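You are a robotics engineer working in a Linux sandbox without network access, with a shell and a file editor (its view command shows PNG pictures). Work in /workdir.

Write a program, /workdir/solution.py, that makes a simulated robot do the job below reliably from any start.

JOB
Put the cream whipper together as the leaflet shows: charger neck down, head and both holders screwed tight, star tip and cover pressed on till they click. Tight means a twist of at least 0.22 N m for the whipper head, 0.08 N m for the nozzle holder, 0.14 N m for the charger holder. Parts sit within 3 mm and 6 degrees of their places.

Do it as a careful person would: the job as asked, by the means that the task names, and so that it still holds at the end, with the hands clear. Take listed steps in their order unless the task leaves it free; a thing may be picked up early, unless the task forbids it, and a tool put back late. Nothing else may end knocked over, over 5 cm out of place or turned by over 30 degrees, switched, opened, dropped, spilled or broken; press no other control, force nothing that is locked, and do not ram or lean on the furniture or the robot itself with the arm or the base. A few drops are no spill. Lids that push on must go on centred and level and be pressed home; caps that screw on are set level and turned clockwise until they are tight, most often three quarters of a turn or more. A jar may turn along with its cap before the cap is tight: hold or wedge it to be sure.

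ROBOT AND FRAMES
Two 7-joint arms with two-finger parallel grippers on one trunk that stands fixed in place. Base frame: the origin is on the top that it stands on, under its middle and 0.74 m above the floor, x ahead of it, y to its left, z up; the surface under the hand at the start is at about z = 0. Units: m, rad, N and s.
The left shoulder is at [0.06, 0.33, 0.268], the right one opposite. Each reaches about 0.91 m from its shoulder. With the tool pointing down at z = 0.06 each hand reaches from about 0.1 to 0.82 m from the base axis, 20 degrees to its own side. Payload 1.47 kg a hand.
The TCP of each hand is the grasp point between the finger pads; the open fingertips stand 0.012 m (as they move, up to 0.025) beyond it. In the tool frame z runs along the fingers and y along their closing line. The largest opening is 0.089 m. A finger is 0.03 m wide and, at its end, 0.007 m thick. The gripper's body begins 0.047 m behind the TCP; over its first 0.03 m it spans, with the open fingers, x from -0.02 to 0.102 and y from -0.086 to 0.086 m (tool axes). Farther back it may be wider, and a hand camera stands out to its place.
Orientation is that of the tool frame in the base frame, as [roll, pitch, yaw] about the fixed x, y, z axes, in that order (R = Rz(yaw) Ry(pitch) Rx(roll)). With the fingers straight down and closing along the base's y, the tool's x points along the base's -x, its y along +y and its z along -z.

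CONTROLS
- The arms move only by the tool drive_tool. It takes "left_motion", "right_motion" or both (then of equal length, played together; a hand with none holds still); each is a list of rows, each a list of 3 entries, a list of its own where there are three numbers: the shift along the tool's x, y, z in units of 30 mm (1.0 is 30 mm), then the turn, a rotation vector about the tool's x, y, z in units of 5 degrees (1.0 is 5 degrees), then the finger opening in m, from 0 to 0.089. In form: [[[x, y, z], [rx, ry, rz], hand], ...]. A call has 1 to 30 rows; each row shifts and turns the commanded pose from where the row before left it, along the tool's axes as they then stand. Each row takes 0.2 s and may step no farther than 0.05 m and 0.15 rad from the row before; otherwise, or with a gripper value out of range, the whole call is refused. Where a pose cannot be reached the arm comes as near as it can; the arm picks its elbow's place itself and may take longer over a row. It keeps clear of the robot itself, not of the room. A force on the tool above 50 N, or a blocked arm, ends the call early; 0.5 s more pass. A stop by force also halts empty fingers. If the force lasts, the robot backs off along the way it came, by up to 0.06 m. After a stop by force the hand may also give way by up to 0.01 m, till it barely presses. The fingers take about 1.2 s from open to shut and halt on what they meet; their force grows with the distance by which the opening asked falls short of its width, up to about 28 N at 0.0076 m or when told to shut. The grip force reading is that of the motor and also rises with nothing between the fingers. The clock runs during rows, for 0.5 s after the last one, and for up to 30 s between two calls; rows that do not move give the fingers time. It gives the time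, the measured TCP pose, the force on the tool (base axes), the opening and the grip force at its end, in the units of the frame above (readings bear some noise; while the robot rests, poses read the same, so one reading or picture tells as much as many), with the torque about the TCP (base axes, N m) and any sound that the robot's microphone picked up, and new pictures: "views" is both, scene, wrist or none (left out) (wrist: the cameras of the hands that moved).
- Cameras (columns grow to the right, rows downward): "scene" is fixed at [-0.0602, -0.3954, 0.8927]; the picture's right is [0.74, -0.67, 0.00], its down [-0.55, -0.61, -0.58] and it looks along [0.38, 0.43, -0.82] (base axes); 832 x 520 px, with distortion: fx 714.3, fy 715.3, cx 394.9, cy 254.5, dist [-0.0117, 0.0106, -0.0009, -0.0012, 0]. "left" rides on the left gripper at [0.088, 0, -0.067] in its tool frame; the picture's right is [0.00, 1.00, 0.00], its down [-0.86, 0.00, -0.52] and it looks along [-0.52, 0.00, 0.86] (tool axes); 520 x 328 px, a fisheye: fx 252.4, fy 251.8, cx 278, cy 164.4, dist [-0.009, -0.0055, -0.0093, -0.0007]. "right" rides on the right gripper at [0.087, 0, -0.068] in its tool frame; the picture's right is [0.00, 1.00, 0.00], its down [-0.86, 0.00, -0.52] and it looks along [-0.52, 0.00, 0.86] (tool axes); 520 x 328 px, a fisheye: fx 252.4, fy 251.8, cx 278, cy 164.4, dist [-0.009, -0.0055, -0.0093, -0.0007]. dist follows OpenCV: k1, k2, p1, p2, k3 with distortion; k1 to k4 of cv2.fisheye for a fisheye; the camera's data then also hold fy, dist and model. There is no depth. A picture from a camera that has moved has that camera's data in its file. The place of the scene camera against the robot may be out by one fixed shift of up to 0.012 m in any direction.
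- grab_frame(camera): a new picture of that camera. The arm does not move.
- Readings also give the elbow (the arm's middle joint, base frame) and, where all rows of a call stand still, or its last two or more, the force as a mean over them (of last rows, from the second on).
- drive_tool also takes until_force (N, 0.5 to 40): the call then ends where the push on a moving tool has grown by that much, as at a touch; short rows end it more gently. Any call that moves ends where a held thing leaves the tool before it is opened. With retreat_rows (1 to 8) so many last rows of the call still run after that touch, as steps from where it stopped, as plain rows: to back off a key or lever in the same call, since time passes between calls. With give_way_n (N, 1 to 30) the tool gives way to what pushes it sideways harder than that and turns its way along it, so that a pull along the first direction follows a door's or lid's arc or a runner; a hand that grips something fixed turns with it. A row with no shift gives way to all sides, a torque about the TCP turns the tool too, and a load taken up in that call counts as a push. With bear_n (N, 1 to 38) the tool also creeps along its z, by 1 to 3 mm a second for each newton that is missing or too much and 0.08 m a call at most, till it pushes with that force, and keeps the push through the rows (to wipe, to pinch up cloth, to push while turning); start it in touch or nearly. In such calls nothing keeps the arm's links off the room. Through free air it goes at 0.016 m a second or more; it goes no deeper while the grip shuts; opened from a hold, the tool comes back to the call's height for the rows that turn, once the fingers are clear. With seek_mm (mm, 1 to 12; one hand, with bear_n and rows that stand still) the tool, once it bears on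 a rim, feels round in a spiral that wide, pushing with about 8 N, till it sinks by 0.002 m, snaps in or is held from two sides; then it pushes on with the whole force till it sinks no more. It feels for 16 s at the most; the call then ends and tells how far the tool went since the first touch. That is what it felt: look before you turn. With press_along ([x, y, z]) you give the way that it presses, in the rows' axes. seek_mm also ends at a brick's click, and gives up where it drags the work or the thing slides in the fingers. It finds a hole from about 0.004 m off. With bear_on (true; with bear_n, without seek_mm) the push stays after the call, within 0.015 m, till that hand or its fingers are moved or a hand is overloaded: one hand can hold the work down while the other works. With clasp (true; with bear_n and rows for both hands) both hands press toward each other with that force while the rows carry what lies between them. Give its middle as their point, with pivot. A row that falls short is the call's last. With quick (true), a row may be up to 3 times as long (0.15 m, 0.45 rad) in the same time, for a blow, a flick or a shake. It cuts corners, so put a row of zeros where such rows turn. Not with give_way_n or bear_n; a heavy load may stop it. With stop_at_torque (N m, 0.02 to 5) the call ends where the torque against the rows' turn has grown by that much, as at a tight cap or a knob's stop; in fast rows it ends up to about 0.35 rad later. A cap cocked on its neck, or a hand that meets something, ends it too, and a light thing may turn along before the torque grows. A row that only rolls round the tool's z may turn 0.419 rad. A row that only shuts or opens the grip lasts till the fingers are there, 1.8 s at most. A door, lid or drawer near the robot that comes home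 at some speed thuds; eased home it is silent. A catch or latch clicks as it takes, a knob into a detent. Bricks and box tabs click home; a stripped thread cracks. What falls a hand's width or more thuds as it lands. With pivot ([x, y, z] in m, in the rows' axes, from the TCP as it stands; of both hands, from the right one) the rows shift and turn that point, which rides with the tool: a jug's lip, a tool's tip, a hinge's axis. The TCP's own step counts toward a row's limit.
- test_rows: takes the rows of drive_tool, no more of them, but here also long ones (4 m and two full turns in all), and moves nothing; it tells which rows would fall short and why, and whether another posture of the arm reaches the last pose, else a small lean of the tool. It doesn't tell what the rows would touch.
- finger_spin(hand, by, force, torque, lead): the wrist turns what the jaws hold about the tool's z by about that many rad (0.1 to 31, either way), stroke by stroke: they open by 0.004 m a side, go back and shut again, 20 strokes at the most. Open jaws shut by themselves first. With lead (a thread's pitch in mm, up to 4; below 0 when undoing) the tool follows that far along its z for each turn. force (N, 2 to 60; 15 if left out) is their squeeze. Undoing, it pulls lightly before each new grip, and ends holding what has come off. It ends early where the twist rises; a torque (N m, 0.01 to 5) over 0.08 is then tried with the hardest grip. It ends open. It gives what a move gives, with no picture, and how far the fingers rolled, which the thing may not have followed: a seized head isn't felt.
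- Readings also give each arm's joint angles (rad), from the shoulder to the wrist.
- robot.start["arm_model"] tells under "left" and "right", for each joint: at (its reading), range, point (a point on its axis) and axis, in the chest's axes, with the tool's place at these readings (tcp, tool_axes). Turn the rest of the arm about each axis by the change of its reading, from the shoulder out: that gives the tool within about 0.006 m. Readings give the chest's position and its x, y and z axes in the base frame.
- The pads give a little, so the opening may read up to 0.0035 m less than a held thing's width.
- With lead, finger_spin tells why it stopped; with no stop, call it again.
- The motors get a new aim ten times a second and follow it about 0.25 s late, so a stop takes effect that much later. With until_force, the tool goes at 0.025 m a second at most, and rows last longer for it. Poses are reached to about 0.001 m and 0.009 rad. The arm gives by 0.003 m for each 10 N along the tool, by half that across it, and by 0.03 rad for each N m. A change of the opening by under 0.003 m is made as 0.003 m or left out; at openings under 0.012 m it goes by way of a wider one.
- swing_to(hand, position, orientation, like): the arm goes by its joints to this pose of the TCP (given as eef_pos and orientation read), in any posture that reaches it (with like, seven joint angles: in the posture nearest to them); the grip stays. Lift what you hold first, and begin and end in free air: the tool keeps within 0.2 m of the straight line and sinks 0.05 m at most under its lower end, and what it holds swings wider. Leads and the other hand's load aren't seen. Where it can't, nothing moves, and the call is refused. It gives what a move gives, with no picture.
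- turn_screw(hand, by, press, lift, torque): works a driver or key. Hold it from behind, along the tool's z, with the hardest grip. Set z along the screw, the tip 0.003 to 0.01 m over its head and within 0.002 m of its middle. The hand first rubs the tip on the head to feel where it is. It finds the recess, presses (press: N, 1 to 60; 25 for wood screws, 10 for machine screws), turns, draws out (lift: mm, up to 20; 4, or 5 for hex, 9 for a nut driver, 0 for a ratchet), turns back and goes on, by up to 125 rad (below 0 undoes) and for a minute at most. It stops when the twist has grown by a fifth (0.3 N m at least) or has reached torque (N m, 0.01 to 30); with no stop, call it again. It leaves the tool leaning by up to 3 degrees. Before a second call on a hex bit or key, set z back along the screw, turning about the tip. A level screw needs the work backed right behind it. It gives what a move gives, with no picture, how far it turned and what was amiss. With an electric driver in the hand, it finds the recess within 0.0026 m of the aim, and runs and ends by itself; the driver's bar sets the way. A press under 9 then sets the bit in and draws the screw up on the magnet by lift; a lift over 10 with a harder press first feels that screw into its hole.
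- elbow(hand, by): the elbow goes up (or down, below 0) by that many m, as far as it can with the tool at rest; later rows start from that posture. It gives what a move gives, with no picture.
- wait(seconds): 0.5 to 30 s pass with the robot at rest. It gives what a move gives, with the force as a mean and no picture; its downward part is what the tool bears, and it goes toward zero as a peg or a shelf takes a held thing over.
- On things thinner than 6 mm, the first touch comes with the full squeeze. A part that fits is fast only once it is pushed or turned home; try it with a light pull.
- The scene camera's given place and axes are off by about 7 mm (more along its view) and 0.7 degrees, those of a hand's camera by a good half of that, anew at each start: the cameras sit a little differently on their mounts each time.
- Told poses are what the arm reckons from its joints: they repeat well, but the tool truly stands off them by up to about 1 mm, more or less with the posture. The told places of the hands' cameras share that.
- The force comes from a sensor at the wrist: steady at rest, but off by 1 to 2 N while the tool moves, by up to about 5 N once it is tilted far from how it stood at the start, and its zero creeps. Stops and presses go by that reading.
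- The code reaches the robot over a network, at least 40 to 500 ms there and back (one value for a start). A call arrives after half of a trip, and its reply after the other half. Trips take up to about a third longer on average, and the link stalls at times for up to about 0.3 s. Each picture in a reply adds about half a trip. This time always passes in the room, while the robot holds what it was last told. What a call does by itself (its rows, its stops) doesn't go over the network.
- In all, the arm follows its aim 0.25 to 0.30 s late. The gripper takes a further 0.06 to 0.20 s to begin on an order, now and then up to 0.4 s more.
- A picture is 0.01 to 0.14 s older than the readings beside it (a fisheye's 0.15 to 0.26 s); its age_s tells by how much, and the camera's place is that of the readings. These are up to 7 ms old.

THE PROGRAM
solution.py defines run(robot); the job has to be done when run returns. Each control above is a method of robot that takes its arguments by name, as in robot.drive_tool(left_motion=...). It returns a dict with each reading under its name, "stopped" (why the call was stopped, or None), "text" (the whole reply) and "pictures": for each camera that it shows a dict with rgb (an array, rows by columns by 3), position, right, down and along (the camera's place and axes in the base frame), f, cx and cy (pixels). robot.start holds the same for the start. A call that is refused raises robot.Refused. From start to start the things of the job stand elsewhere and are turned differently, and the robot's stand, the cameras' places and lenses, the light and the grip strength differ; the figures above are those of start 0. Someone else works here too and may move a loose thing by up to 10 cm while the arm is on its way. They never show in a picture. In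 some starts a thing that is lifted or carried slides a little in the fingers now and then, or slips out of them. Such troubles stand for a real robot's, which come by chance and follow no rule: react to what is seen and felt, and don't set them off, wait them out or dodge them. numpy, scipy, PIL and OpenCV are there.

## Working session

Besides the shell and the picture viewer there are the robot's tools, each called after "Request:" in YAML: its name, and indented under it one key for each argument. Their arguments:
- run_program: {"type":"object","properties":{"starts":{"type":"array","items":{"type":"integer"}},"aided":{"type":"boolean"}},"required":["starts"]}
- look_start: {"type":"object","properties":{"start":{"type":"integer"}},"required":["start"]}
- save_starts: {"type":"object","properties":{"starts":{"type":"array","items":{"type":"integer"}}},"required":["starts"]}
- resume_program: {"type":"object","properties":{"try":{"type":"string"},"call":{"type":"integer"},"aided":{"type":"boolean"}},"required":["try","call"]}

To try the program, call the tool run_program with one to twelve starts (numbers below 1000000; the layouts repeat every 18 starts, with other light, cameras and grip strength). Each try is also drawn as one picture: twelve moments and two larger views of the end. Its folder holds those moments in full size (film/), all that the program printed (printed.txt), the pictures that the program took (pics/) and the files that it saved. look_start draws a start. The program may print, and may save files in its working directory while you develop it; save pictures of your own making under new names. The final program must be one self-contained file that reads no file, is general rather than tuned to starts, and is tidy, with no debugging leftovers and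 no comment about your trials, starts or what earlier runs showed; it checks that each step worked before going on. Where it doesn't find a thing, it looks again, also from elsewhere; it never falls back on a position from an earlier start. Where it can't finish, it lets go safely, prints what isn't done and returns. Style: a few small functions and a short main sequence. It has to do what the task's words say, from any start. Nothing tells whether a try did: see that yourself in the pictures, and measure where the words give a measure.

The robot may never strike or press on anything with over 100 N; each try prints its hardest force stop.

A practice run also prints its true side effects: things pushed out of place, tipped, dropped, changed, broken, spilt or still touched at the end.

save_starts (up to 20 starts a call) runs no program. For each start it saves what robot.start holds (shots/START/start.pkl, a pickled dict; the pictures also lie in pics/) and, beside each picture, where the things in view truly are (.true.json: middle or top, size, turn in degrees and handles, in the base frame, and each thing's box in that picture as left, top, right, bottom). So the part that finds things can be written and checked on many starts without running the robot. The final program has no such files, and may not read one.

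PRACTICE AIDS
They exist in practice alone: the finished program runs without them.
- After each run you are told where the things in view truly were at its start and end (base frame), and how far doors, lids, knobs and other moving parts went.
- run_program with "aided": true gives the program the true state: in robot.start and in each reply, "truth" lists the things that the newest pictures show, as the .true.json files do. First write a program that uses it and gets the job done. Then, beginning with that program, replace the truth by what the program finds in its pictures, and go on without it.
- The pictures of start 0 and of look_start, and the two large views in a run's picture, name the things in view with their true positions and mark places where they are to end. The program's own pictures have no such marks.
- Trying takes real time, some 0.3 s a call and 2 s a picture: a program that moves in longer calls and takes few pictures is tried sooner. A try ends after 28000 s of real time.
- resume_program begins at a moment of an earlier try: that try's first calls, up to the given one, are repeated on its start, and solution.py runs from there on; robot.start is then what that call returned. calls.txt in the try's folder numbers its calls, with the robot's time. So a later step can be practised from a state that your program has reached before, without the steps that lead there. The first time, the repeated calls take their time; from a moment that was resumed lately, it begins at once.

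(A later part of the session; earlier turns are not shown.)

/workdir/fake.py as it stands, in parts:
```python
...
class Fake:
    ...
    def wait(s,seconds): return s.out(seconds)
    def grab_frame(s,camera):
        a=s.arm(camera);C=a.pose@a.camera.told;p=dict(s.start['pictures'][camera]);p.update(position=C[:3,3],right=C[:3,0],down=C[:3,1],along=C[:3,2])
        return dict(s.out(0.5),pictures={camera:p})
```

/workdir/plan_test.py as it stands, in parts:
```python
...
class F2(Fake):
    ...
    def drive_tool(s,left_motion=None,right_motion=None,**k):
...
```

```bash
cd /workdir && grep -E "^ *#(19[3-9]|2[0-3][0-9]|24[0-3]) " runs/068_start2005/calls_full.txt | cut -c1-520; cat src/d_arms.py
```

```text
  #193 357s w597 unpeg drive l {'until_force': 5} p[440.3 390.   24.4] F[-0.3  0.1  0. ] Mz-0.010 o41.1 g0 j7 0.56 stopped in row 10 (left hand): the force on the tool changed by as much as was asked; the commanded pose now lies on the row's line, as far along as the tool got
  #194 358s w598 unpeg drive l  p[440.4 390.   24.4] F[ 0.1  0.2 -0.5] Mz0.000 o59.2 g0 j7 0.56 
  #195 360s w599 unpeg drive l  p[439.9 389.8 116.8] F[-0.1  0.1 -0.4] Mz0.010 o59.2 g0 j7 0.70 
  #196 362s w600 look_round drive l  p[440.  390.1 116.8] F[-0.2  0.1 -0.6] Mz0.000 o88.9 g0 j7 0.69 
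  #197 364s w602 look_round swing l  p[438.2 389.5 124.5] F[ 0.   0.5 -0.2] Mz0.020 o88.9 g0 j7 -0.13 
  #198 365s w603 look wait r {'seconds': 0.5} p[ 219.7 -520.   350. ] F[0.2 0.2 0.2] Mz-0.020 o38.5 g0 j7 -2.02 
  #200 368s w606 look_round swing l  p[440.  391.7 124.4] F[ 0.3  0.  -0.9] Mz0.010 o88.9 g0 j7 -1.37 
  #201 369s w607 look wait r {'seconds': 0.5} p[ 219.7 -520.   350. ] F[0.2 0.3 0.3] Mz-0.010 o38.5 g0 j7 -2.02 
  #203 372s w610 look_round swing l  p[427.5 392.9 116. ] F[ 0.   0.4 -0.6] Mz0.000 o88.9 g0 j7 -0.10 
  #204 375s w612 look_round swing l  p[440.8 387.9 124.8] F[-0.4 -0.4 -0.5] Mz0.010 o88.9 g0 j7 1.18 
  #205 376s w613 look wait r {'seconds': 0.5} p[ 219.7 -520.   350. ] F[0.1 0.2 0.3] Mz-0.010 o38.5 g0 j7 -2.02 
  #207 380s w616 reach_for drive l  p[440.7 387.8 124.7] F[-0.2 -0.3 -0.5] Mz0.000 o22.4 g0 j7 1.18 
  #208 382s w619 reach_for swing l  p[444.6 408.9 124.5] F[0.2 0.4 0.4] Mz0.030 o22.4 g0 j7 -0.38 
  #209 384s w620 reach_for drive l  p[443.8 408.8  46.6] F[0.4 0.3 0.9] Mz0.040 o22.4 g0 j7 -0.37 
  #210 385s w621 look wait r {'seconds': 0.5} p[ 219.7 -520.   350. ] F[0.1 0.1 0.3] Mz-0.010 o38.5 g0 j7 -2.02 
  #212 387s w622 reach_for drive l  p[443.4 407.3  46.6] F[ 0.3 -0.4  0.1] Mz0.000 o22.4 g0 j7 -0.36 
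  #213 388s w623 reach_for drive l {'until_force': 5} p[444.  409.6  32. ] F[0.3 0.5 0.4] Mz0.040 o22.4 g0 j7 -0.37 
  #214 390s w625 pick drive l {'until_force': 2} p[444.2 409.6  29.8] F[0.2 0.6 0.9] Mz0.060 o22.4 g0 j7 -0.37 stopped in row 4 (left hand): the force on the tool changed by as much as was asked; the commanded pose now lies on the row's line, as far along as the tool got
  #215 392s w627 pick drive l  p[444.5 409.4  30.2] F[ 0.8 -0.5  1.9] Mz0.060 o4.8 g26 j7 -0.37 
  #216 394s w629 pick drive l  p[444.  409.7  41.8] F[0.2 0.5 0.7] Mz0.040 o4.8 g27 j7 -0.37 
  #217 395s w631 pick drive l  p[444.5 408.9 125.8] F[0.1 0.5 0. ] Mz0.050 o4.8 g26 j7 -0.38 
  #218 398s w634 put_on swing l  p[334.7  24.8 184.3] F[0.3 0.2 0.5] Mz0.030 o4.8 g27 j7 0.34 
  #219 400s w639 watch drive r  p[ 219.9 -519.9  349.9] F[0.1 0.2 0.1] Mz-0.020 o88.9 g0 j7 -2.02 
  #220 403s w644 watch swing r  p[ 301.9 -338.3  272.4] F[0.3 0.1 0.1] Mz0.030 o88.9 g0 j7 -0.66 
  #221 406s w648 watch swing r  p[ 325.6 -183.4  222.9] F[ 0.1 -0.1  0.1] Mz0.010 o88.9 g0 j7 0.70 
  #222 408s w651 watch swing r  p[334.6 -87.7 155.7] F[ 0.3 -0.1  0.1] Mz0.030 o88.9 g0 j7 2.07 
  #223 410s w652 look wait r {'seconds': 0.5} p[334.4 -87.8 155.7] F[0.2 0.  0.1] Mz0.020 o88.9 g0 j7 2.07 
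  #225 411s w655 look wait r {'seconds': 0.5} p[334.4 -87.8 155.7] F[0.2 0.1 0.2] Mz0.010 o88.9 g0 j7 2.07 
  #227 415s w662 line_up drive l  p[336.   21.7 169.4] F[0.4 0.5 0.5] Mz0.060 o4.8 g26 j7 0.33 
  #228 417s w663 look wait r {'seconds': 0.5} p[334.4 -87.7 155.7] F[0.2 0.  0.3] Mz0.020 o88.9 g0 j7 2.07 
  #230 418s w666 look wait r {'seconds': 0.5} p[334.4 -87.7 155.7] F[0.2 0.1 0.2] Mz0.020 o88.9 g0 j7 2.07 
  #232 421s w671 line_up drive l  p[336.2  23.6 168.7] F[0.5 0.4 0.4] Mz0.040 o4.8 g26 j7 0.31 
  #233 422s w672 look wait r {'seconds': 0.5} p[334.4 -87.7 155.7] F[0.2 0.1 0.2] Mz0.030 o88.9 g0 j7 2.07 
  #235 424s w675 look wait r {'seconds': 0.5} p[334.4 -87.8 155.7] F[0.2 0.1 0.2] Mz0.020 o88.9 g0 j7 2.07 
  #237 428s w683 dab drive l {'until_force': 3} p[336.   23.7 161. ] F[0.4 0.6 1.2] Mz0.050 o4.4 g26 j7 0.31 stopped in row 6 (left hand): the force on the tool changed by as much as was asked; the commanded pose now lies on the row's line, as far along as the tool got
  #238 429s w687 release drive l  p[335.8  24.5 161.1] F[-0.5  1.2 -0.7] Mz0.070 o5.9 g0 j7 0.31 heard: thud, thud / stopped in row 1 (left hand): the force on the tool passed its limit at 151 N (the readings are from after the stop); the commanded pose is now the measured one
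  #239 431s w689 release drive l  p[336.1  23.7 182.3] F[0.2 0.3 0.4] Mz0.020 o12.1 g0 j7 0.32 
  #240 432s w691 look wait r {'seconds': 0.5} p[334.4 -87.8 155.7] F[0.1 0.  0.1] Mz0.000 o88.9 g0 j7 2.07 
  #242 434s w692 look wait r {'seconds': 0.5} p[334.4 -87.8 155.7] F[0.2 0.1 0.1] Mz0.010 o88.9 g0 j7 2.07 


# ---------------------------------------------------------------- the arms

OPEN = 0.089
DOWN = np.diag([-1.0, 1, -1])
REST = np.array([0.6, -0.2, 0, 2, 0, 1.4, 0])
SEEDS = REST + [[0, 0, 0, 0, 0, 0, -2], [0] * 7, [0, 0, 0, 0, 0, 0, 2], [0, 0, 0.5, 0, 1, 0, 0], [0, 0, -0.5, 0, -1, 0, 0]]
STIFFNESS = np.array([0.7, 1, 1, 0.3, 1, 0.3, 0])
STRIDE = 1 / np.array([0.8, 0.6, 0.8, 0.6, 0.8, 0.8, 2])
LINK_RADIUS, WRIST_RADIUS = 0.05, 0.04
# The middle line of an arm, which swerves aside at its joints: a joint, and steps from it along the seven axes in mm.
SPINE = np.array([(1, 0, 65, 0, 0, 0, 0, 0), (1, 0, 65, 130, 0, 0, 0, 0), (1, 0, 0, 140, 0, 0, 0, 0), (3, 0, 0, 0, 0, 0, 0, 0),
                  (3, 0, 0, 0, -70, 0, 0, 0), (4, 0, 0, 0, -65, -250, 0, 0), (4, 0, 0, 0, 0, -250, 0, 0), (4, 0, 0, 0, 0, -140, 0, 0),
                  (4, 0, 0, 0, 0, -70, -48, 0), (4, 0, 0, 0, 0, 0, -48, 0), (4, 0, 0, 0, 0, 0, 0, 0), (6, 0, 0, 0, 0, 0, 0, -100),
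                  (6, 0, 0, 0, 0, 0, 0, -10)])
PALM = np.vstack([grid(*np.linspace(box.low, box.high, 3).T).reshape(-1, 3) for box, _ in gripper(60).solids[8:12]])
CRUISE = 0.095
WRIST = 2.6


def clearance(points, things, within=0.03):
    """For each set of points, how near it comes to the things."""
    return np.min([thing.gap(points, within).min(-1) for thing in things], 0)


class Arm:
    """One arm with its gripper and camera.

    `load` is what it holds, placed in the tool's frame, and `grasped` is the pose in that frame at which it was taken.
    `chances` is how many tries are left before the load is put down and taken anew. `barred` lists postures that have given trouble.
    """

    def __init__(self, cell, side):
        start = cell.robot.start
        model, chest = start["arm_model"][side], np.array(start["chest position"])
        self.cell, self.side, self.opening = cell, side, OPEN
        self.load, self.grasped, self.chances, self.barred = None, HERE, 0, []
        self.zero, self.limits = np.array(model["at"]), np.array(model["range"]).T
        self.points, self.axes = model["point"] + chest, unit(np.array(model["axis"]))
        self.tcp = frame(model["tcp"] + chest, Rotation.from_matrix(np.array(model["tool_axes"]).T).as_matrix())
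        self.camera, self.outward = Camera(start["pictures"][side], self.pose), np.sign(self.points[0, 1])
        self.home = frame((0.22, self.outward * 0.52, 0.35), turn(self.outward * rad(90) * Z) @ DOWN)
        self.parked = self.body(self.reach(self.home[None], [TRUNK])[0][0])

    def reading(self, name):
        return np.array(self.cell.state[f"{self.side}_{name}"])

    @property
    def pose(self):
        return frame(self.reading("eef_pos"), Rotation.from_euler("xyz", self.reading("orientation")).as_matrix())

    @property
    def posture(self):
        return self.reading("joint angles")

    @property
    def hand(self):
        return gripper(round(self.reading("opening") / MM)).at(self.pose)

    def roll(self, posture):
        """How far the wrist is turned clockwise, as seen from the arm."""
        return -self.outward * posture[..., 6]

    def body(self, posture):
        return Thing("arm", [(Balls(self.links(posture[None])[0], LINK_RADIUS), HERE)])

    def chain(self, postures):
        """The tool's poses, and the joints' places and axes."""
        poses, points, axes = np.tile(HERE, (len(postures), 1, 1)), [], []
        for angles, point, axis in zip((postures - self.zero).T, self.points, self.axes):
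            points.append(place(poses, point[None])[:, 0])
            axes.append(poses[:, :3, :3] @ axis)
            poses = poses @ frame(point) @ frame(axes=turn(angles[:, None] * axis)) @ frame(-point)
        return poses @ self.tcp, np.stack(points, 1), np.stack(axes, 1)

    def links(self, postures):
        """Centres of spheres that fill the arm, from the shoulder to the wrist."""
        _, joints, axes = self.chain(postures)
        bends = joints[:, SPINE[:, 0]] - self.outward * MM * SPINE[:, 1:] @ axes
        return ndimage.zoom(np.eye(len(SPINE)), (37 / len(SPINE), 1), order=1) @ bends

    def leeway(self, postures, things):
        """For each posture, how far the arm keeps from the things, and its wrist and hand from the upper arm and the trunk."""
        links, hand = self.links(postures), place(self.chain(postures)[0], PALM)
        own = [norm(links[:, :end:2, None] - points[:, None], axis=-1).min((1, 2), initial=1) - LINK_RADIUS - size
               for end, points, size in [(9, links[:, 24:], 0.03), (15, hand, 0.013)]]
        return np.min([*own, clearance(links[:, 8:27], things, 0.1) - LINK_RADIUS,
                       clearance(links[:, 27:], things, 0.1) - WRIST_RADIUS, clearance(hand, [TRUNK], 0.05)], 0)

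    def solve(self, goals, postures, rest=REST, ease=25):
        """Postures that reach the goals, found from the given ones and eased toward rest, and whether they do."""
        for step in range(ease + 12):
            tools, points, axes = self.chain(postures)
            error = np.c_[goals[..., :3, 3] - tools[:, :3, 3],
                          0.3 * Rotation.from_matrix(goals[..., :3, :3] @ tools[:, :3, :3].swapaxes(1, 2)).as_rotvec()]
            rates = np.concatenate([np.cross(axes, tools[:, None, :3, 3] - points), 0.3 * axes], 2)
            pull = (rest - postures) * STIFFNESS * 0.2 * (step < ease)
            left = error - np.einsum("nj,njk->nk", pull, rates)
            move = pull + (rates @ np.linalg.solve(rates.swapaxes(1, 2) @ rates + 1e-4 * np.eye(6), left[..., None]))[..., 0]
            move /= np.maximum(1, np.abs(move).max(1, keepdims=True) / 0.4)
            postures = np.clip(postures + move, self.limits[0] + 0.12, self.limits[1] - 0.12)
        return postures, norm(error, axis=1) < 0.3 * MM

    def from_barred(self, postures):
        return np.min([norm((postures - barred)[:, :6], axis=1) for barred in [*self.barred, np.inf]], 0)

    def strain(self, postures, reached, things):
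        """How hard the postures are for the arm; infinitely so if they fall short or bring the links near to something."""
        near_limit = np.maximum(0.45 - np.minimum(postures - self.limits[0], self.limits[1] - postures), 0).sum(1)
        strain = norm((postures - REST) * STIFFNESS, axis=1) + 3 * near_limit + 5 * np.exp(-1.5 * self.from_barred(postures) ** 2)
        return np.where(reached & (self.leeway(postures, things) > 0.015), strain, np.inf)

    def reach(self, goals, things, onward=None):
        """For each goal the easiest posture, from which the tool can also go straight on to the onward pose, and its strain."""
        def tried(rows, starts, rest):
            postures, reached = self.solve(goals[rows // len(SEEDS)], starts, rest)
            strain = self.strain(postures, reached, things)
            if onward is not None:
                strain = np.maximum(strain, self.strain(*self.solve(onward[rows // len(SEEDS)], postures, ease=0), things))
            return postures, reached, strain

        postures, reached, strain = tried(np.arange(len(goals) * len(SEEDS)), np.tile(SEEDS, (len(goals), 1)), REST)
        easy = postures.copy()
        for swivel in (1.6, -1.6):
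            if len(rows := np.flatnonzero(reached & np.isinf(strain).reshape(-1, len(SEEDS)).all(1).repeat(len(SEEDS)))):
                postures[rows], _, strain[rows] = tried(rows, easy[rows], easy[rows] + [0, 0, swivel, 0, 0, 0, 0])
        best = strain.reshape(-1, len(SEEDS)).argmin(1) + np.arange(0, len(strain), len(SEEDS))
        return postures[best], strain[best]

    def descent(self, tools, lift, opening):
        """The strain of coming down by `lift` to these tool poses while the other arm is parked."""
        above, hand = shifted(tools, lift * Z), gripper(round(opening)).surface[::2]
        room = np.min([clearance(place(poses, hand), [self.other.parked]) for poses in (above, tools)], 0)
        return np.where(room > 0.025, self.reach(above, [*self.cell.room, *self.cell.things, self.other.parked], tools)[1], np.inf)

    @property
    def other(self):
        return next(arm for arm in self.cell.arms if arm is not self)

    @property
    def carried(self):
        return [self.load.at(self.pose @ self.load.pose)] if self.load else []

    @property
    def holding(self):
        return self.reading("opening") > self.opening + 2 * MM

    def obstacles(self):
        return [*self.cell.room, *self.cell.things, self.other.hand, self.other.body(self.other.posture), *self.other.carried]

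    def outline(self):
        """Points on the hand and its load, in the tool's frame."""
        hand = gripper(round(self.reading("opening") / MM)).surface[::3]
        return np.vstack([hand, place(self.load.pose, self.load.surface[::3])]) if self.load else hand

    def call(self, control, **arguments):
        try:
            self.cell.state = getattr(self.cell.robot, control)(**arguments)
        except self.cell.robot.Refused as refusal:
            raise Refusal(f"the {self.side} arm refused: {refusal}")
        self.cell.clicked |= any(line.startswith("heard") and "snap" in line for line in self.cell.state["text"].splitlines())
        return self.cell.state["stopped"]

    def drive(self, rows, **options):
        """Play rows of (shift, turn) in the tool's axes; returns why they were stopped, if they were."""
        rows = [[list(shift / 0.03), list(rotation / rad(5)), float(self.opening)] for shift, rotation in rows]
        return self.call("drive_tool", **{f"{self.side}_motion": rows}, **options)

    def line(self, goal, step=0.03, **options):
        """Move the tool straight to the goal; returns why it was stopped, if it was."""
        way = inv(self.pose) @ goal
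        rotation = Rotation.from_matrix(way[:3, :3]).as_rotvec()
        count = int(max(min(norm(way[:3, 3]) / step, 29), norm(rotation) / 0.12)) + 1
        return self.drive([(way[:3, 3] @ turn(rotation * k / count) / count, rotation / count) for k in range(count)], **options)

    def grip(self, opening):
        opening = min(max(opening, 0), OPEN)
        if opening != self.opening:
            self.opening = opening
            self.drive([(0 * Z, 0 * Z)] * 2)

    def route(self, goal, effort):
        """Postures that lead to the goal posture through free air; none if there is no way."""
        ends, outline, things = np.array([self.posture, goal]), self.outline(), self.obstacles()

        def room(postures):
            """For each posture: the hand's height, its distance from things, that of the links, and that from barred postures."""
            points = place(self.chain(postures)[0], outline)
            return np.c_[points[..., 2].min(1), clearance(points, things), self.leeway(postures, things), self.from_barred(postures)]

        def clear(postures):
            leaving = at_ends[0] - MM + 0.03 * norm(postures - ends[0], axis=1, keepdims=True)
            return (room(postures) >= np.minimum(least, leaving)).all(1)

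        at_ends = room(ends)
        least = np.clip(at_ends.min(0) * [0.85, 0.7, 0.7, 0.7], 0, [CRUISE - 0.012, 0.02, 0.025, 0.3])
        free = functools.cache(lambda a, b: clear(spread(stops[a], stops[b], 0.04)).all())
        eased = [shifted(tool, up * Z - back * tool[:3, 2]) for up in (0, 0.04, 0.12) for back in (0, 0.05, 0.12)
                 for tool in self.chain(ends)[0]]
        hubs = [[swivel, -0.3, 0, 2.1, 0, 1.2, end[6]] for swivel in (-0.8, -0.2, 0.4, 1) for end in ends]
        stops, more = ends, np.vstack([self.solve(np.array(eased[2:]), np.tile(ends, (8, 1)), ease=0)[0], hubs])
        for _ in range(effort):
            stops = np.vstack([stops, more[clear(more)]])
            lengths = norm(stops[:, None] - stops, axis=2) + 0.1
            while (onward := csgraph.dijkstra(lengths, indices=1, return_predecessors=True)[1])[0] >= 0:
                way = [0]
                while way[-1] != 1 and free(way[-1], onward[way[-1]]):
                    way.append(onward[way[-1]])
                if way[-1] == 1:
                    return stops[way]
                lengths[way[-1], onward[way[-1]]] = lengths[onward[way[-1]], way[-1]] = np.inf
            more = np.clip(RNG.normal(RNG.choice(stops, 30), 0.35), self.limits[0] + 0.15, self.limits[1] - 0.15)
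        return []

    def swing(self, postures):
        """Travel through the postures, in stages so short that the arm keeps to the checked way. Returns whether it did."""
        for a, b in itertools.pairwise(postures):
            count = int(np.abs((b - a) * STRIDE).max()) + 1
            for stage in a + (b - a) * np.arange(1, count + 1)[:, None] / count:
                tool = self.chain(stage[None])[0][0]
                try:
                    stopped = self.call("swing_to", hand=self.side, position=list(tool[:3, 3]), orientation=angles_of(tool),
                                        like=list(stage))
                except Refusal:
                    self.barred.append(stage)
                    return False
                if stopped:
                    self.barred += [stage] * ("blocked" in stopped)
                    raise Trouble(stopped)
        return True

    def go(self, goals, costs=0, within=0.015, onward=None):
        """Travel to the cheapest of the goals that is clear and in easy reach, as is its onward pose, and return its number."""
        costs, options = np.zeros(len(goals)) + costs, []
        order = np.argsort(costs)[:np.isfinite(costs).sum()]
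        for batch in np.array_split(order, len(order) // 60 + 1):
            if len(options) > 5 and options[5][0] < costs[batch[0]] + 0.5:
                break
            batch = batch[clearance(place(goals[batch], self.outline()), self.obstacles()) > within]
            postures, strain = self.reach(goals[batch], self.obstacles(), onward if onward is None else onward[batch])
            totals = costs[batch] + 0.3 * strain + 0.1 * strain ** 2 + 0.05 * norm(postures - self.posture, axis=1)
            found, options = sorted([*options, *zip(totals, batch, postures)]), []
            for option in found:
                if np.isfinite(option[0]) and all(norm((option[2] - other[2]) * STRIDE) > 0.8 for other in options):
                    options.append(option)
        for effort in (1, 4):
            for _, number, posture in options[:6]:
                if len(way := self.route(posture, effort)) and self.swing(way):
                    return number
        self.barred += [posture for _, _, posture in options[:6]]
        raise Trouble(f"the {self.side} arm finds no free way")

    def raised(self, tool):
        """The tool pose moved up till the hand and its load are above all that lies about."""
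        points = place(tool, self.outline())
        lifts = (max(CRUISE - points[:, 2].min(), 0) + np.arange(0, 0.13, 0.01))[:, None] * Z
        return shifted(tool, lifts[clearance(points + lifts[:, None], [TABLE, *self.cell.parts.values()], 0.015).argmax()])

    def rise(self):
        """Lift the hand clear of what lies about, unless the other hand is above it."""
        for _ in range(3):
            goal = self.raised(self.pose)
            way = place(self.pose, self.outline()) + spread(0 * Z, (goal - self.pose)[:3, 3], 0.01)[:, None]
            if norm(goal - self.pose) < 5 * MM or clearance(way, [self.other.hand]).min() < 4 * MM or not self.line(goal):
                return

    def park(self, first=True):
        """Go out of the way; after the other arm, if that one bars the way."""
        if norm(self.home - self.pose) > 0.05:
            self.rise()
            try:
                self.go(self.home[None])
            except Trouble:
                if not first:
                    raise
                self.other.park(first=False)
                self.park(first=False)

    def look(self, offset=0):
        self.call("wait", seconds=0.5)
        picture = self.cell.robot.grab_frame(camera=self.side)["pictures"][self.side]
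        return View(picture, self.camera, self.hand, self.other.hand, offset)

    def viewpoints(self, target, *options):
        """Tool poses that show the target, for all choices of (bearing, angle of height, distance, roll, aim)."""
        choices = grid(*options).reshape(-1, 5)
        bearing, height, distance, roll, aim = choices.T[..., None]
        axes = turn(bearing * Z) @ turn(-height * Y) @ np.array([-Y, Z, -X]).T @ turn(roll * Z) @ turn(-aim * X)
        back = heading(bearing[:, 0]) * np.cos(height) + Z * np.sin(height)
        return frame(target + distance * back, axes) @ inv(self.camera.mount), choices
```

View /workdir/runs/068_start2005/o0236_find_in_hand_gasket.jpg

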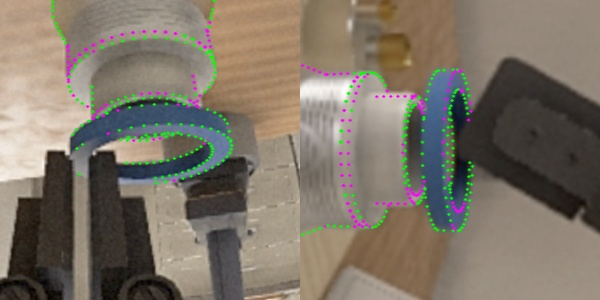

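```bash
cd /workdir && grep -n -E '"gasket"|"measuring tube"|"bottle"|def fingertip' -A2 src/b_shapes.py | head -60; sed -n '230,242p' runs/068_start2005/calls.txt | cut -c1-260; cat devrun.py | head -150; cat stub.py
```

```text
27:BOTTLE = turned("bottle", (0, 0), (29.3, 0), (29.3, 10), (26, 10), (26, 93.5), (21.2, 106), (21.2, 118), (18.2, 118),
28-                (18.2, 4), (0, 4))
29-SLEEVE = turned("sleeve", (27.3, 0), (29.5, 0), (29.5, 45), (27.3, 45))
30:TUBE = turned("measuring tube", (12.3, 0), (15, 0), (17, 4), (17, 35.4), (21.2, 35.4), (21.2, 37.4), (14.6, 37.4),
31-              (14.6, 49.4), (12.3, 49.4))
32:GASKET = turned("gasket", (16.3, 0), (21.4, 0), (21.4, 5), (16.3, 5))
33-HEAD = Thing("head", [(Lathe((23, 0), (28.7, 0), (28.7, 32.3), (0, 32.3), (0, 29), (23, 29)), HERE),
34-                      (Lathe((6.1, 32), (10.2, 32), (10.2, 47.4), (8, 47.4), (8, 55.4), (6.1, 55.4)), mm(NOZZLE_PORT)),
--
44:SQUAT = ("sleeve", "measuring tube", "gasket", "head")
45-PARTS = {part.name: part for part in (BOTTLE, SLEEVE, TUBE, GASKET, HEAD, PISTON, NOZZLE_HOLDER, CHARGER, CHARGER_HOLDER, TIP, COVER)}
46-
--
62:def fingertip(opening):
63-    """How far the fingertips stand beyond the TCP, in m."""
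64-    return np.sqrt(0.055 ** 2 - (opening / 2 - 0.009) ** 2) - 0.030
230 418.3 s wait
231 418.6 s grab_frame
232 420.9 s drive_tool
233 422.2 s wait
234 422.5 s grab_frame
235 423.9 s wait
236 424.2 s grab_frame
237 427.9 s drive_tool
238 429.0 s drive_tool
239 430.6 s drive_tool
240 431.9 s wait
241 432.2 s grab_frame
242 433.6 s wait
# development wrapper around whip.py: log, overlays, checkpoints
import os
for k in('OMP_NUM_THREADS','OPENBLAS_NUM_THREADS','MKL_NUM_THREADS'): os.environ[k]='1'
import resource,sys,time,pickle,traceback,warnings
sys.path.insert(0,'/workdir')
import numpy as np,cv2
cv2.setNumThreads(1)
import whip as W
from whip import *
from dev import overlay,TN
import geo
np.set_printoptions(precision=1,suppress=True,linewidth=200)
NT={v.name:k for k,v in TN.items()}
S=dict(n=0,cell=None,pic=0,truth={},verbose=False,t=0)
def P(*a): print(*a,flush=True)
def caller(skip=('call','drive','line','grip','swing','go','rise','park','descend')):
    return next((f.name for f in traceback.extract_stack()[::-1] if 'whip.py' in f.filename and f.name not in skip and f.name[0]!='<'),'?')
class Rec:
    def __init__(s,robot): s.r=robot;s.start=robot.start;s.Refused=robot.Refused;s.full=open('calls_full.txt','w',buffering=1)
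    def __getattr__(s,name):
        f=getattr(s.r,name)
        def call(**k):
            S['n']+=1
            if time.time()-S['w0']>S.get('cap',1e9): P('CAP');raise SystemExit
            try: r=f(**k)
            except s.Refused as e: P(f"  #{S['n']} {name} REFUSED {e} like{np.round(k.get('like',0),2).tolist()} from{np.round(S['cell'].state[k.get('hand','left')+'_joint angles'],2).tolist()}");raise
            S['t']=r.get('time',S['t'])
            for t in (r.get('truth') or []): S['truth'][t['name']]=t
            if name=='grab_frame': return r
            h=k.get('hand') or ('left' if 'left_motion' in k else 'right')
            opt={a:(np.round(b,2).tolist() if np.ndim(b) else b) for a,b in k.items() if 'motion' not in a and a not in('hand','like','position','orientation')}
            known=('stops so far','time','left_','right_','chest','joint','left joints allow','right joints allow','truth','head pan')
            extra=' / '.join(l for l in r['text'].split('\n') if l.strip() and not l.startswith(known))
            line=f"  #{S['n']} {r['time']:.0f}s w{time.time()-S['w0']:.0f} {caller()} {name[:5]} {h[0]} {opt or ''} p{np.array(r[h+'_eef_pos'])*1e3} F{np.round(r[h+'_ft_force'],1)} Mz{r[h+'_ft_torque'][2]:.3f} o{r[h+'_opening']*1e3:.1f} g{r[h+'_gripper_force']:.0f} j7 {r[h+'_joint angles'][6]:.2f} {extra[:300]}"
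            s.full.write(line+'\n')
            if extra and not('torque' in extra and caller()=='wind_on') and not(caller()=='dab' and 'force on the tool' in extra): P(line)
            return r
        return call
def err(part):
    t=S['truth'].get(NT.get('bottle' if part.name=='whipper' else part.name))
    if not t: return ''
    c=place(part.pose,(PARTS['bottle'] if part.name=='whipper' else part).middle[None])[0]
    return f" err{(c-t['centre'])*1e3} tilt{np.degrees(np.arccos(part.axis[2].clip(-1,1))):.0f}/{t['tilt']}"
def sheet(tag,views,things,half=0.05,others=()):
    S['pic']+=1
    try:
        c=things[0].centre;ims=[overlay(v,things,c,half,300,others) for v in views[:4]]
        geo.sheet(ims,len(ims),f"o{S['n']:04d}_{tag.replace(' ','_')}.jpg")
    except Exception as e: P('sheet failed',e)
def wrap(name,after=None,before=None,owner=W):
    o=getattr(owner,name)
    def f(*a,**k):
        if before: before(*a,**k)
        t=time.process_time();r=o(*a,**k)
        if after: after(r,time.process_time()-t,*a,**k)
        return r
    setattr(owner,name,f)
def a_note(r,dt,cell,name,score,part,least=SEEN):
    if part is None: return P(f'   note {name} none')
    if caller(('note',))=='review' and name!=S.get('reviewing') and score>least and 'err' in err(part) and norm(place(part.pose,part.middle[None])[0]-S['truth'][NT[name]]['centre'])<0.003: return
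    P(f"   note {name} {score:.2f}{'' if score>least else ' REJ'} at{part.centre*1e3}{err(part)}")
wrap('note',a_note)
def a_review(r,dt,cell,views,name):
    P(f"  #{S['n']} review {name} cpu{dt:.0f}")
    if name in cell.parts: sheet('rev_'+name,views,[cell.parts[name]],max(0.04,cell.parts[name].size*1.2),cell.things)
wrap('review',a_review,lambda cell,views,name:S.update(reviewing=name))
wrap('survey',lambda r,dt,*a,**k:P(f"  #{S['n']} survey cpu{dt:.0f}"))
ofit=W.fit
def fit_(views,loose,*a,**k):
    who=sys._getframe(1).f_code.co_name
    if who not in('sight','find_in_hand','inspect'): return ofit(views,loose,*a,**k)
    b=[t.pose for t in loose];r=ofit(views,loose,*a,**k);th=list(loose)
    if who=='inspect' and len(th)==1: return r
    if who=='sight' and r[0]>0.35 and norm(th[0].pose[:3,3]-b[0][:3,3])<0.002: return r
    txt=' | '.join(f"{t.name} {m:.2f} d{(t.pose[:3,3]-p[:3,3])*1e3}{err(t)}" for t,m,p in zip(th,r,b))
    if len(th)==2: rel=inv(th[1].pose)@th[0].pose;txt+=f" rel{rel[:3,3]*1e3} tilt{np.degrees(np.arccos(th[0].axis[2].clip(-1,1))):.1f}"
    P(f"  #{S['n']} {who} {txt}")
    sheet(who+'_'+th[0].name,views,th,max(0.04,th[0].size*1.2),S['cell'].furniture)
    return r
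W.fit=fit_
def b_find(arm,views):
    S['before']=arm.carried[0].pose
    try: pickle.dump(dict(views=[(v.lens,v.camera,v.hand.pose,round(arm.cell.arms[k if arm.side=='left' else 1-k].reading('opening')*1e3)) for k,v in enumerate(views)],offset=views[1].offset,grasped=arm.grasped,pose=arm.pose,load=(arm.load.name,arm.load.pose),seats=arm.cell.seats,whipper=arm.cell.whipper.pose,truth=S['truth']),open(f"lu{S['n']:04d}.pkl",'wb'))
    except Exception as e: P('dump failed',e)
def a_find(r,dt,arm,views):
    d=inv(S['before'])@r.pose;a=np.degrees(np.arccos(d[2,2].clip(-1,1)))
    if a>2 or norm(d[:3,3])>0.003: P(f"   in hand moved {d[:3,3]*1e3} {a:.0f}deg")
wrap('find_in_hand',a_find,b_find)
def a_plan(r,dt,cell,part,holds,goals):
    if not r: return P(f'   plan {part.name} none cpu{dt:.0f}')
    h=inv(part.pose)@r[1]@frame(fingertip(r[2]*MM)*Z)
    P(f'   plan {part.name} {r[0].side} lean{np.degrees(np.arccos(-h[2,2].clip(-1,1))):.0f} z{h[2,3]*1e3:.0f} w{r[2]:.0f}+{r[3]-r[2]:.0f} cpu{dt:.0f}')
wrap('plan_grasp',a_plan)
wrap('pick',lambda r,dt,part,*a:P(f"  #{S['n']} picked {part.name} o{r.reading('opening')*1e3:.1f}"))
wrap('lower',lambda r,dt,arm,step:P(f"  #{S['n']} lower {r} z{(arm.carried[0].pose[2,3]-arm.cell.whipper.pose[2,3])*1e3:.1f} F{arm.reading('ft_force')}"))
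wrap('push',lambda r,dt,arm,most,e:P(f"  #{S['n']} push<{most} clicked {arm.cell.clicked} z{arm.pose[2,3]*1e3:.1f}"))
wrap('wind_on',lambda r,dt,arm,*a:P(f"  #{S['n']} t{S['t']:.0f} stroke {r} z{arm.pose[2,3]*1e3:.1f} o{arm.reading('opening')*1e3:.1f} roll {arm.roll(arm.posture):.2f} free{np.degrees(arm.cell.free_thread):.0f} Mz{arm.reading('ft_torque')[2]-a[1]:.3f}"))
for n in('put_down','unpeg','shift_aside','take_stock','press_home','screw_tight'): wrap(n,None,lambda *a,n=n:P(f"  #{S['n']} > {n}"))
wrap('route',lambda r,dt,a,g,e:(dt>4 or not len(r)) and P(f'   route{e} {a.side} cpu{dt:.0f} n{len(r)} {caller(("route","go"))}'),owner=W.Arm)
def tinit(e,*a):
    P(f"  #{S['n']} TROUBLE {a[0][:150]} <"+'>'.join(f'{f.name}' for f in traceback.extract_stack()[:-1] if 'whip.py' in f.filename)[-80:]+'>');Exception.__init__(e,*a)
W.Trouble.__init__=tinit
def checkpoint(cell,name):
    rb=cell.robot;cell.robot=None;st=cell.state;cell.state={k:v for k,v in st.items() if k!='pictures'}
    pickle.dump((cell,S['n'],S['truth']),open(f"ck_{name.replace(' ','_')}.pkl",'wb'));cell.robot=rb;cell.state=st
def b_fit(cell,step):
    checkpoint(cell,step.name);P(f"=== {step.name} #{S['n']} t{S['t']:.0f} wall{time.time()-S['w0']:.0f}")
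    if step.name==S.get('until'): raise SystemExit
wrap('fit_part',None,b_fit)
def run(robot,resume=None,until=None,cap=6500):
    S['cap']=cap
    sys.stdout=open('log.txt','w',buffering=1);sys.stderr=sys.stdout;S['w0']=time.time();S['until']=until;rb=Rec(robot);init=W.Cell.__init__
    def cinit(c,r):
        if resume:
            old,S['n'],S['truth']=pickle.load(open(resume,'rb'));c.__dict__.update(old.__dict__);c.robot=r;c.state=robot.start
            for a in c.arms: a.cell=c;a.__dict__.setdefault('barred',[])
        else: init(c,r)
        S['cell']=c
    W.Cell.__init__=cinit
    if resume:
        W.get_bearings=lambda c:None;name=resume.split('ck_')[1][:-4].replace('_',' ');W.STEPS[:]=W.STEPS[[s.name for s in W.STEPS].index(name):]
    try: W.run(rb)
    except SystemExit: pass
    except Exception: traceback.print_exc(file=sys.stdout)
    P('TILTS '+' '.join(f"{n}:{t['tilt']}" for n,t in S['truth'].items() if n in TN))
    P(f"END #{S['n']} t{S['t']:.0f} wall{time.time()-S['w0']:.0f} cpu{time.process_time():.0f} rss{resource.getrusage(resource.RUSAGE_SELF).ru_maxrss//1024}")
def restore(robot,ck,n=0):
    sys.stdout=open('log.txt','w',buffering=1);sys.stderr=sys.stdout;S['w0']=time.time()
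    c,S['n'],S['truth']=pickle.load(open(ck,'rb'));c.robot=Rec(robot);c.state=robot.start;S['cell']=c;S['n']=n or S['n']
    for a in c.arms: a.opening=a.reading('opening')
    return c
def tr(name):
    t=S['truth'][NT.get(name,name)];return np.array(t['centre']),t['tilt'],t['size']
import sys; sys.path.insert(0,'/workdir')
import devrun
def run(robot): devrun.run(robot)
```

```bash
cd /workdir && for r in runs/0[3-6]*_start*/; do [ -f $r/log.txt ] && awk -v r=$r '/^=== gasket/{f=1} /^=== head/{f=0} f && /lower /{print r, $0}' $r/log.txt; done | awk '{print $1,$4,$5,$6,$7,$8,$9}' | sed 's/runs.//' | tail -70 | paste - - | cut -c1-150
```

```text
046_start0/ True z131.6 F[-0.2 0. 0.8] 	046_start9/ True z131.7 F[-0.2 -0.5 2.7] 
047_start10/ True z131.1 F[-0.9 0.2 0.8] 	047_start11/ True z133.0 F[ 0. 0.6 -0.9]
047_start14/ True z129.0 F[-0.4 -0.1 -0.2] 	047_start2/ True z131.5 F[0.7 0.3 1. ]
047_start3/ True z132.1 F[-0.8 0.3 0.4] 	047_start5/ True z131.9 F[ 0.4 -0.4 1.2]
047_start6/ True z131.3 F[0.1 0.7 0.3] 	047_start7/ True z131.5 F[-0.8 0.5 0.6] 
047_start9/ True z131.5 F[-0.1 -0.2 1.2] 	049_start0/ True z131.9 F[0.1 0.2 0.4] 
049_start1/ True z131.7 F[-0.2 -0.2 1.6] 	049_start12/ True z131.6 F[-0.2 0. 1.1] 
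049_start13/ True z131.3 F[-0.1 1.8 0.9] 	049_start15/ True z131.4 F[ 0.9 -0.1 1.9]
049_start16/ True z130.4 F[0.4 0.3 0.1] 	049_start17/ True z131.7 F[-0.3 0.3 0.9] 
049_start8/ True z131.8 F[0.3 0.3 0.9] 	049_start9/ True z131.0 F[-0.2 -0.1 0.7] 
050_start20/ True z131.6 F[-0.9 0.5 0. ]	050_start21/ True z132.2 F[-0.9 0. 1.5] 
050_start22/ True z131.5 F[ 0. -0.8 2.5]	050_start23/ True z131.0 F[-0.2 -0.7 0.2] 
050_start24/ True z131.7 F[0.1 0.4 1.4] 	050_start25/ True z131.5 F[0.3 0. 0.5] 
050_start28/ True z131.1 F[-0.6 -0.6 1.7] 	050_start32/ True z131.0 F[-0.6 -1. 2.6] 
050_start33/ True z130.7 F[0.3 0.6 0.8] 	050_start34/ True z131.4 F[-0.5 -0.1 0.2] 
068_start1004/ True z131.1 F[-0.1 -0.2 2. ]	068_start1005/ True z131.6 F[0.7 0.7 0.8] 
068_start1006/ True z130.9 F[-0.5 0. 1.3] 	068_start1008/ True z130.9 F[-0.6 -0.1 3.3] 
068_start2001/ True z131.1 F[ 0.4 -0.2 0.6]	068_start2002/ True z131.3 F[ 0.5 0.1 -0.1]
068_start2003/ True z132.6 F[-1.2 -0.5 0.9] 	068_start2004/ True z131.7 F[-0.1 -0.5 1. ]
068_start2005/ True z131.1 F[0.4 0.6 1.2] 	068_start2006/ True z131.9 F[ 0. -0.3 0.7]
068_start2007/ True z131.4 F[1.1 0.1 0.8] 	068_start2008/ True z131.0 F[-1. 0.2 1. ]
```

```bash
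cd /workdir && cat > solution.py <<'E'
import numpy as np
from PIL import Image
def show(r,tag):
    ex=' / '.join(l for l in r['text'].split('\n') if l.startswith(('heard','stopped')))
    print(tag,round(r['time'],2),np.round(np.array(r['left_eef_pos'])*1e3,1),r['left_ft_force'],r['left_ft_torque'],r['left_opening'],r['left_gripper_force'],ex[:150])
def run(robot):
    r=robot.start;show(r,'start')
    r=robot.drive_tool(left_motion=[[[0,0,0],[0,0,0],r['left_opening']+0.008]]*2);show(r,'open')
    for c in('left','right'): robot.grab_frame(camera=c)
    r=robot.wait(seconds=1);show(r,'wait')
E
```

```text
(no output)
```

Request:
resume_program:
  try: "068_start2005"
  call: 237
  aided: true

```text
start 2005: the program ran to its end; ended at 432 s after 4 calls; force stops 1, the hardest at 151 N; side effects: none; picture: runs/069_start2005/film.png
truly, at the start (base frame, m): whipper bottle middle [0.33, 0.006, 0.059], turned -104.0 degrees; grip sleeve middle [0.246, 0.154, 0.03], turned 93.0 degrees; measuring tube middle [0.251, 0.297, 0.034], turned 58.0 degrees; gasket middle [0.436, 0.28, 0.022], turned 90.0 degrees; valve piston middle [0.319, -0.249, 0.028], turned 71.0 degrees; cream charger middle [0.387, -0.165, 0.042], turned -147.0 degrees; whipper head middle [0.356, 0.255, 0.038], turned 21.0 degrees; nozzle holder middle [0.318, -0.302, 0.011], turned 33.0 degrees; charger holder middle [0.344, -0.093, 0.024], turned -51.0 degrees; star tip middle [0.398, -0.049, 0.008], turned -97.0 degrees; tip cover middle [0.257, -0.154, 0.019], turned 39.0 degrees; drying board middle [0.381, 0.23, 0.012], turned -90.0 degrees; drying board middle [0.372, -0.17, 0.019], turned -90.0 degrees; leaflet middle [0.63, 0.03, 0.133], turned -90.0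 degrees
truly, at the end (base frame, m): whipper bottle middle [0.431, 0.073, 0.029], turned -17.0 degrees; grip sleeve middle [0.425, 0.05, 0.029], turned 163.0 degrees; measuring tube middle [0.426, 0.177, 0.028], turned 9.0 degrees; gasket middle [0.309, -0.026, 0.003], turned 54.0 degrees; valve piston middle [0.319, -0.249, 0.028], turned 71.0 degrees; cream charger middle [0.387, -0.165, 0.042], turned -147.0 degrees; whipper head middle [0.356, 0.256, 0.038], turned 21.0 degrees; nozzle holder middle [0.318, -0.302, 0.011], turned 33.0 degrees; charger holder middle [0.344, -0.093, 0.024], turned -51.0 degrees; star tip middle [0.398, -0.049, 0.008], turned -97.0 degrees; tip cover middle [0.257, -0.154, 0.019], turned 39.0 degrees; drying board middle [0.372, -0.17, 0.019], turned -90.0 degrees; drying board middle [0.382, 0.233, 0.012], turned -90.0 degrees; leaflet middle [0.63, 0.03, 0.133], turned -90.0 degrees
start 427.9 [336.   23.9 160.9] [0.4, 0.6, 1.2] [-0.07, -0.02, 0.05] 0.0044 26.1 stopped in row 6 (left hand): the force on the tool changed by as much as was asked; the commanded pose now lies on the row's line, as far along as th
open 429.0 [336.1  24.5 160.9] [-0.5, 1.2, -0.7] [-0.13, -0.02, 0.07] 0.0059 0.0 heard: thud, thud / stopped in row 1 (left hand): the force on the tool passed its limit at 151 N (the readings are from after the stop); the commande
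wait 431.7 [336.3  23.7 162. ] [0.3, 0.2, 0.9] [-0.02, -0.02, 0.03] 0.0059 0.0
```

```bash
cd /workdir && ls runs/069_start2005 runs/069_start2005/pics runs/069_start2005/film; cat solution.py | head -5; cat sheet.py
```

```text
runs/069_start2005:
calls.txt
film
film.png
pics
printed.txt
solution.py

runs/069_start2005/film:
00_0s.png
01_17s.png
02_42s.png
03_59s.png
04_77s.png
05_134s.png
06_159s.png
07_208s.png
08_249s.png
09_298s.png
10_369s.png
11_432s.png

runs/069_start2005/pics:
276_left.json
276_left.png
277_right.json
277_right.png
import numpy as np
from PIL import Image
def show(r,tag):
    ex=' / '.join(l for l in r['text'].split('\n') if l.startswith(('heard','stopped')))
    print(tag,round(r['time'],2),np.round(np.array(r['left_eef_pos'])*1e3,1),r['left_ft_force'],r['left_ft_torque'],r['left_opening'],r['left_gripper_force'],ex[:150])
import sys, cv2, numpy as np, glob
d, out, cols = sys.argv[1], sys.argv[2], int(sys.argv[3])
ims=[]
for n in sys.argv[4:]:
    f=glob.glob(f'{d}/pics/{int(n):03d}_*.png')[0]
    im=cv2.resize(cv2.imread(f),(520,328)); cv2.putText(im,f.split('/')[-1],(5,18),0,0.6,(0,255,255),2); ims.append(im)
while len(ims)%cols: ims.append(np.zeros_like(ims[0]))
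cv2.imwrite(out,np.vstack([np.hstack(ims[i:i+cols]) for i in range(0,len(ims),cols)]))
```

```bash
cd /workdir && cat > exp_rel.py <<'E'
import numpy as np
from scipy.spatial.transform import Rotation
def show(r,tag):
    ex=' / '.join(l for l in r['text'].split('\n') if l.startswith(('heard','stopped')))
    t={x['name']:x for x in (r.get('truth') or [])}
    tt=' '.join(f"{n.split()[-1]}{np.round(np.array(t[n]['centre'])*1e3,1)}t{t[n]['tilt']}" for n in('whipper bottle','measuring tube','gasket') if n in t)
    print(tag,round(r['time'],2),np.round(np.array(r['left_eef_pos'])*1e3,1),r['left_ft_force'],r['left_opening'],r['left_gripper_force'],ex[:90],tt)
    return r
def up(robot,r,d,o,n=2,**k):
    R=Rotation.from_euler('xyz',r['left_orientation']).as_matrix()
    return robot.drive_tool(left_motion=[[list(np.array(d)*1e-3@R/0.03/n),[0,0,0],o]]*n,**k)
def look(robot):
    for c in('left','right'): r=robot.grab_frame(camera=c)
    return r
E
cat > solution.py <<'E'
import sys; sys.path.insert(0,'/workdir')
from exp_rel import *
def run(robot):
    r=show(robot.start,'start')
    show(look(robot),'look')
    r=show(robot.wait(seconds=1),'wait')
    r=show(up(robot,r,[0,0,1.5],0.0),'up')
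    r=show(robot.wait(seconds=0.5),'wait')
    show(look(robot),'look')
    r=show(up(robot,r,[0,0,0],r['left_opening']+0.008),'open')
    r=show(robot.wait(seconds=0.5),'wait')
    show(look(robot),'look')
E
```

```text
(no output)
```

Request:
resume_program:
  try: "068_start2005"
  call: 237
  aided: true

```text
start 2005: the program crashed; ended at 429 s after 2 calls; force stops 0; side effects: cw tube is still touched; cw gasket is still touched; picture: runs/070_start2005/film.png
truly, at the start (base frame, m): whipper bottle middle [0.33, 0.006, 0.059], turned -104.0 degrees; grip sleeve middle [0.246, 0.154, 0.03], turned 93.0 degrees; measuring tube middle [0.251, 0.297, 0.034], turned 58.0 degrees; gasket middle [0.436, 0.28, 0.022], turned 90.0 degrees; valve piston middle [0.319, -0.249, 0.028], turned 71.0 degrees; cream charger middle [0.387, -0.165, 0.042], turned -147.0 degrees; whipper head middle [0.356, 0.255, 0.038], turned 21.0 degrees; nozzle holder middle [0.318, -0.302, 0.011], turned 33.0 degrees; charger holder middle [0.344, -0.093, 0.024], turned -51.0 degrees; star tip middle [0.398, -0.049, 0.008], turned -97.0 degrees; tip cover middle [0.257, -0.154, 0.019], turned 39.0 degrees; drying board middle [0.381, 0.23, 0.012], turned -90.0 degrees; drying board middle [0.372, -0.17, 0.019], turned -90.0 degrees; leaflet middle [0.63, 0.03, 0.133], turned -90.0 degrees
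truly, at the end (base frame, m): whipper bottle middle [0.33, 0.006, 0.059], turned -104.0 degrees; grip sleeve middle [0.33, 0.006, 0.034], turned 32.0 degrees; measuring tube middle [0.329, 0.006, 0.108], turned 42.0 degrees; gasket middle [0.33, 0.006, 0.133], turned 83.0 degrees; valve piston middle [0.319, -0.249, 0.028], turned 71.0 degrees; cream charger middle [0.387, -0.165, 0.042], turned -147.0 degrees; whipper head middle [0.356, 0.255, 0.038], turned 21.0 degrees; nozzle holder middle [0.318, -0.302, 0.011], turned 33.0 degrees; charger holder middle [0.344, -0.093, 0.024], turned -51.0 degrees; star tip middle [0.398, -0.049, 0.008], turned -97.0 degrees; tip cover middle [0.257, -0.154, 0.019], turned 39.0 degrees; drying board middle [0.372, -0.17, 0.019], turned -90.0 degrees; drying board middle [0.381, 0.23, 0.012], turned -90.0 degrees; leaflet middle [0.63, 0.03, 0.133], turned -90.0 degrees
start 427.9 [336.   23.9 160.9] [0.4, 0.6, 1.2] 0.0044 26.1 stopped in row 6 (left hand): the force on the tool changed by as much as was asked; the c bottle[330.   6.  59.]t0 tube[329.   6. 108.]t0 gasket[330.   6. 133.]t0
Traceback (most recent call last):
  File "solution.py", line 5, in run
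    show(look(robot),'look')
    ~~~~^^^^^^^^^^^^^^^^^^^^
  File "/workdir/exp_rel.py", line 7, in show
    print(tag,round(r['time'],2),np.round(np.array(r['left_eef_pos'])*1e3,1),r['left_ft_force'],r['left_opening'],r['left_gripper_force'],ex[:90],tt)
                    ~^^^^^^^^
KeyError: 'time'
```

```bash
cd /workdir && python3 - <<'E'
s=open('exp_rel.py').read()
s=s.replace("    print(tag,round","    if 'time' not in r: print(tag,tt); return r\n    print(tag,round")
open('exp_rel.py','w').write(s)
E
```

```text
(no output)
```

Request:
resume_program:
  try: "068_start2005"
  call: 237
  aided: true

```text
start 2005: the program ran to its end; ended at 438 s after 11 calls; force stops 0; side effects: none; picture: runs/071_start2005/film.png
truly, at the start (base frame, m): whipper bottle middle [0.33, 0.006, 0.059], turned -104.0 degrees; grip sleeve middle [0.246, 0.154, 0.03], turned 93.0 degrees; measuring tube middle [0.251, 0.297, 0.034], turned 58.0 degrees; gasket middle [0.436, 0.28, 0.022], turned 90.0 degrees; valve piston middle [0.319, -0.249, 0.028], turned 71.0 degrees; cream charger middle [0.387, -0.165, 0.042], turned -147.0 degrees; whipper head middle [0.356, 0.255, 0.038], turned 21.0 degrees; nozzle holder middle [0.318, -0.302, 0.011], turned 33.0 degrees; charger holder middle [0.344, -0.093, 0.024], turned -51.0 degrees; star tip middle [0.398, -0.049, 0.008], turned -97.0 degrees; tip cover middle [0.257, -0.154, 0.019], turned 39.0 degrees; drying board middle [0.381, 0.23, 0.012], turned -90.0 degrees; drying board middle [0.372, -0.17, 0.019], turned -90.0 degrees; leaflet middle [0.63, 0.03, 0.133], turned -90.0 degrees
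truly, at the end (base frame, m): whipper bottle middle [0.33, 0.006, 0.059], turned -104.0 degrees; grip sleeve middle [0.33, 0.006, 0.034], turned 32.0 degrees; measuring tube middle [0.329, 0.006, 0.108], turned 42.0 degrees; gasket middle [0.33, 0.006, 0.13], turned 83.0 degrees; valve piston middle [0.319, -0.249, 0.028], turned 71.0 degrees; cream charger middle [0.387, -0.165, 0.042], turned -147.0 degrees; whipper head middle [0.356, 0.255, 0.038], turned 21.0 degrees; nozzle holder middle [0.318, -0.302, 0.011], turned 33.0 degrees; charger holder middle [0.344, -0.093, 0.024], turned -51.0 degrees; star tip middle [0.398, -0.049, 0.008], turned -97.0 degrees; tip cover middle [0.257, -0.154, 0.019], turned 39.0 degrees; drying board middle [0.372, -0.17, 0.019], turned -90.0 degrees; drying board middle [0.381, 0.23, 0.012], turned -90.0 degrees; leaflet middle [0.63, 0.03, 0.133], turned -90.0 degrees
start 427.9 [336.   23.9 160.9] [0.4, 0.6, 1.2] 0.0044 26.1 stopped in row 6 (left hand): the force on the tool changed by as much as was asked; the c bottle[330.   6.  59.]t0 tube[329.   6. 108.]t0 gasket[330.   6. 133.]t0
look bottle[330.   6.  59.]t0 tube[329.   6. 108.]t0 gasket[330.   6. 133.]t0
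wait 430.6 [335.9  23.8 160.9] [0.2, 0.5, 1.4] 0.0044 26.2  bottle[330.   6.  59.]t0 tube[329.   6. 108.]t0 gasket[330.   6. 133.]t0
up 431.8 [335.7  23.5 162.2] [-0.1, 0.6, 0.8] 0.0044 25.8  bottle[330.   6.  59.]t0 tube[329.   6. 108.]t0 gasket[330.   6. 135.]t0
wait 433.1 [335.6  23.5 162.1] [-0.1, 0.6, 0.7] 0.0044 25.9  bottle[330.   6.  59.]t0 tube[329.   6. 108.]t0 gasket[330.   6. 134.]t0
look bottle[330.   6.  59.]t0 tube[329.   6. 108.]t0 gasket[330.   6. 134.]t1
open 435.4 [335.6  23.5 162.1] [-0.2, 0.5, 0.9] 0.0121 0.1  bottle[330.   6.  59.]t0 tube[329.   6. 108.]t0 gasket[330.   6. 130.]t8
wait 436.6 [335.6  23.5 162.1] [-0.2, 0.6, 0.9] 0.0121 0.1  bottle[330.   6.  59.]t0 tube[329.   6. 108.]t0 gasket[330.   6. 130.]t8
look bottle[330.   6.  59.]t0 tube[329.   6. 108.]t0 gasket[330.   6. 130.]t8
```

```bash
cd /workdir && ls runs/071_start2005/pics | grep png; python3 - <<'E'
import cv2,glob,numpy as np
fs=sorted(glob.glob('runs/071_start2005/pics/*.png'))
rows=[]
for side,(x0,y0) in (('left',(190,60)),('right',(200,90))):
    rows.append(np.hstack([cv2.resize(cv2.imread(f)[y0:y0+150,x0:x0+170],None,fx=2.5,fy=2.5,interpolation=cv2.INTER_CUBIC) for f in fs if side in f]))
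cv2.imwrite('v/s.png',np.vstack(rows))
E
cat > solution.py <<'E'
import sys; sys.path.insert(0,'/workdir')
from exp_rel import *
def run(robot):
    r=show(robot.start,'start')
    r=show(robot.wait(seconds=1.3),'wait')
    r=show(up(robot,r,[0,0,0],r['left_opening']+0.008),'open')
    r=show(robot.wait(seconds=0.5),'wait')
    show(look(robot),'look')
E
```

```text
276_left.png
277_right.png
281_left.png
282_right.png
285_left.png
286_right.png
```

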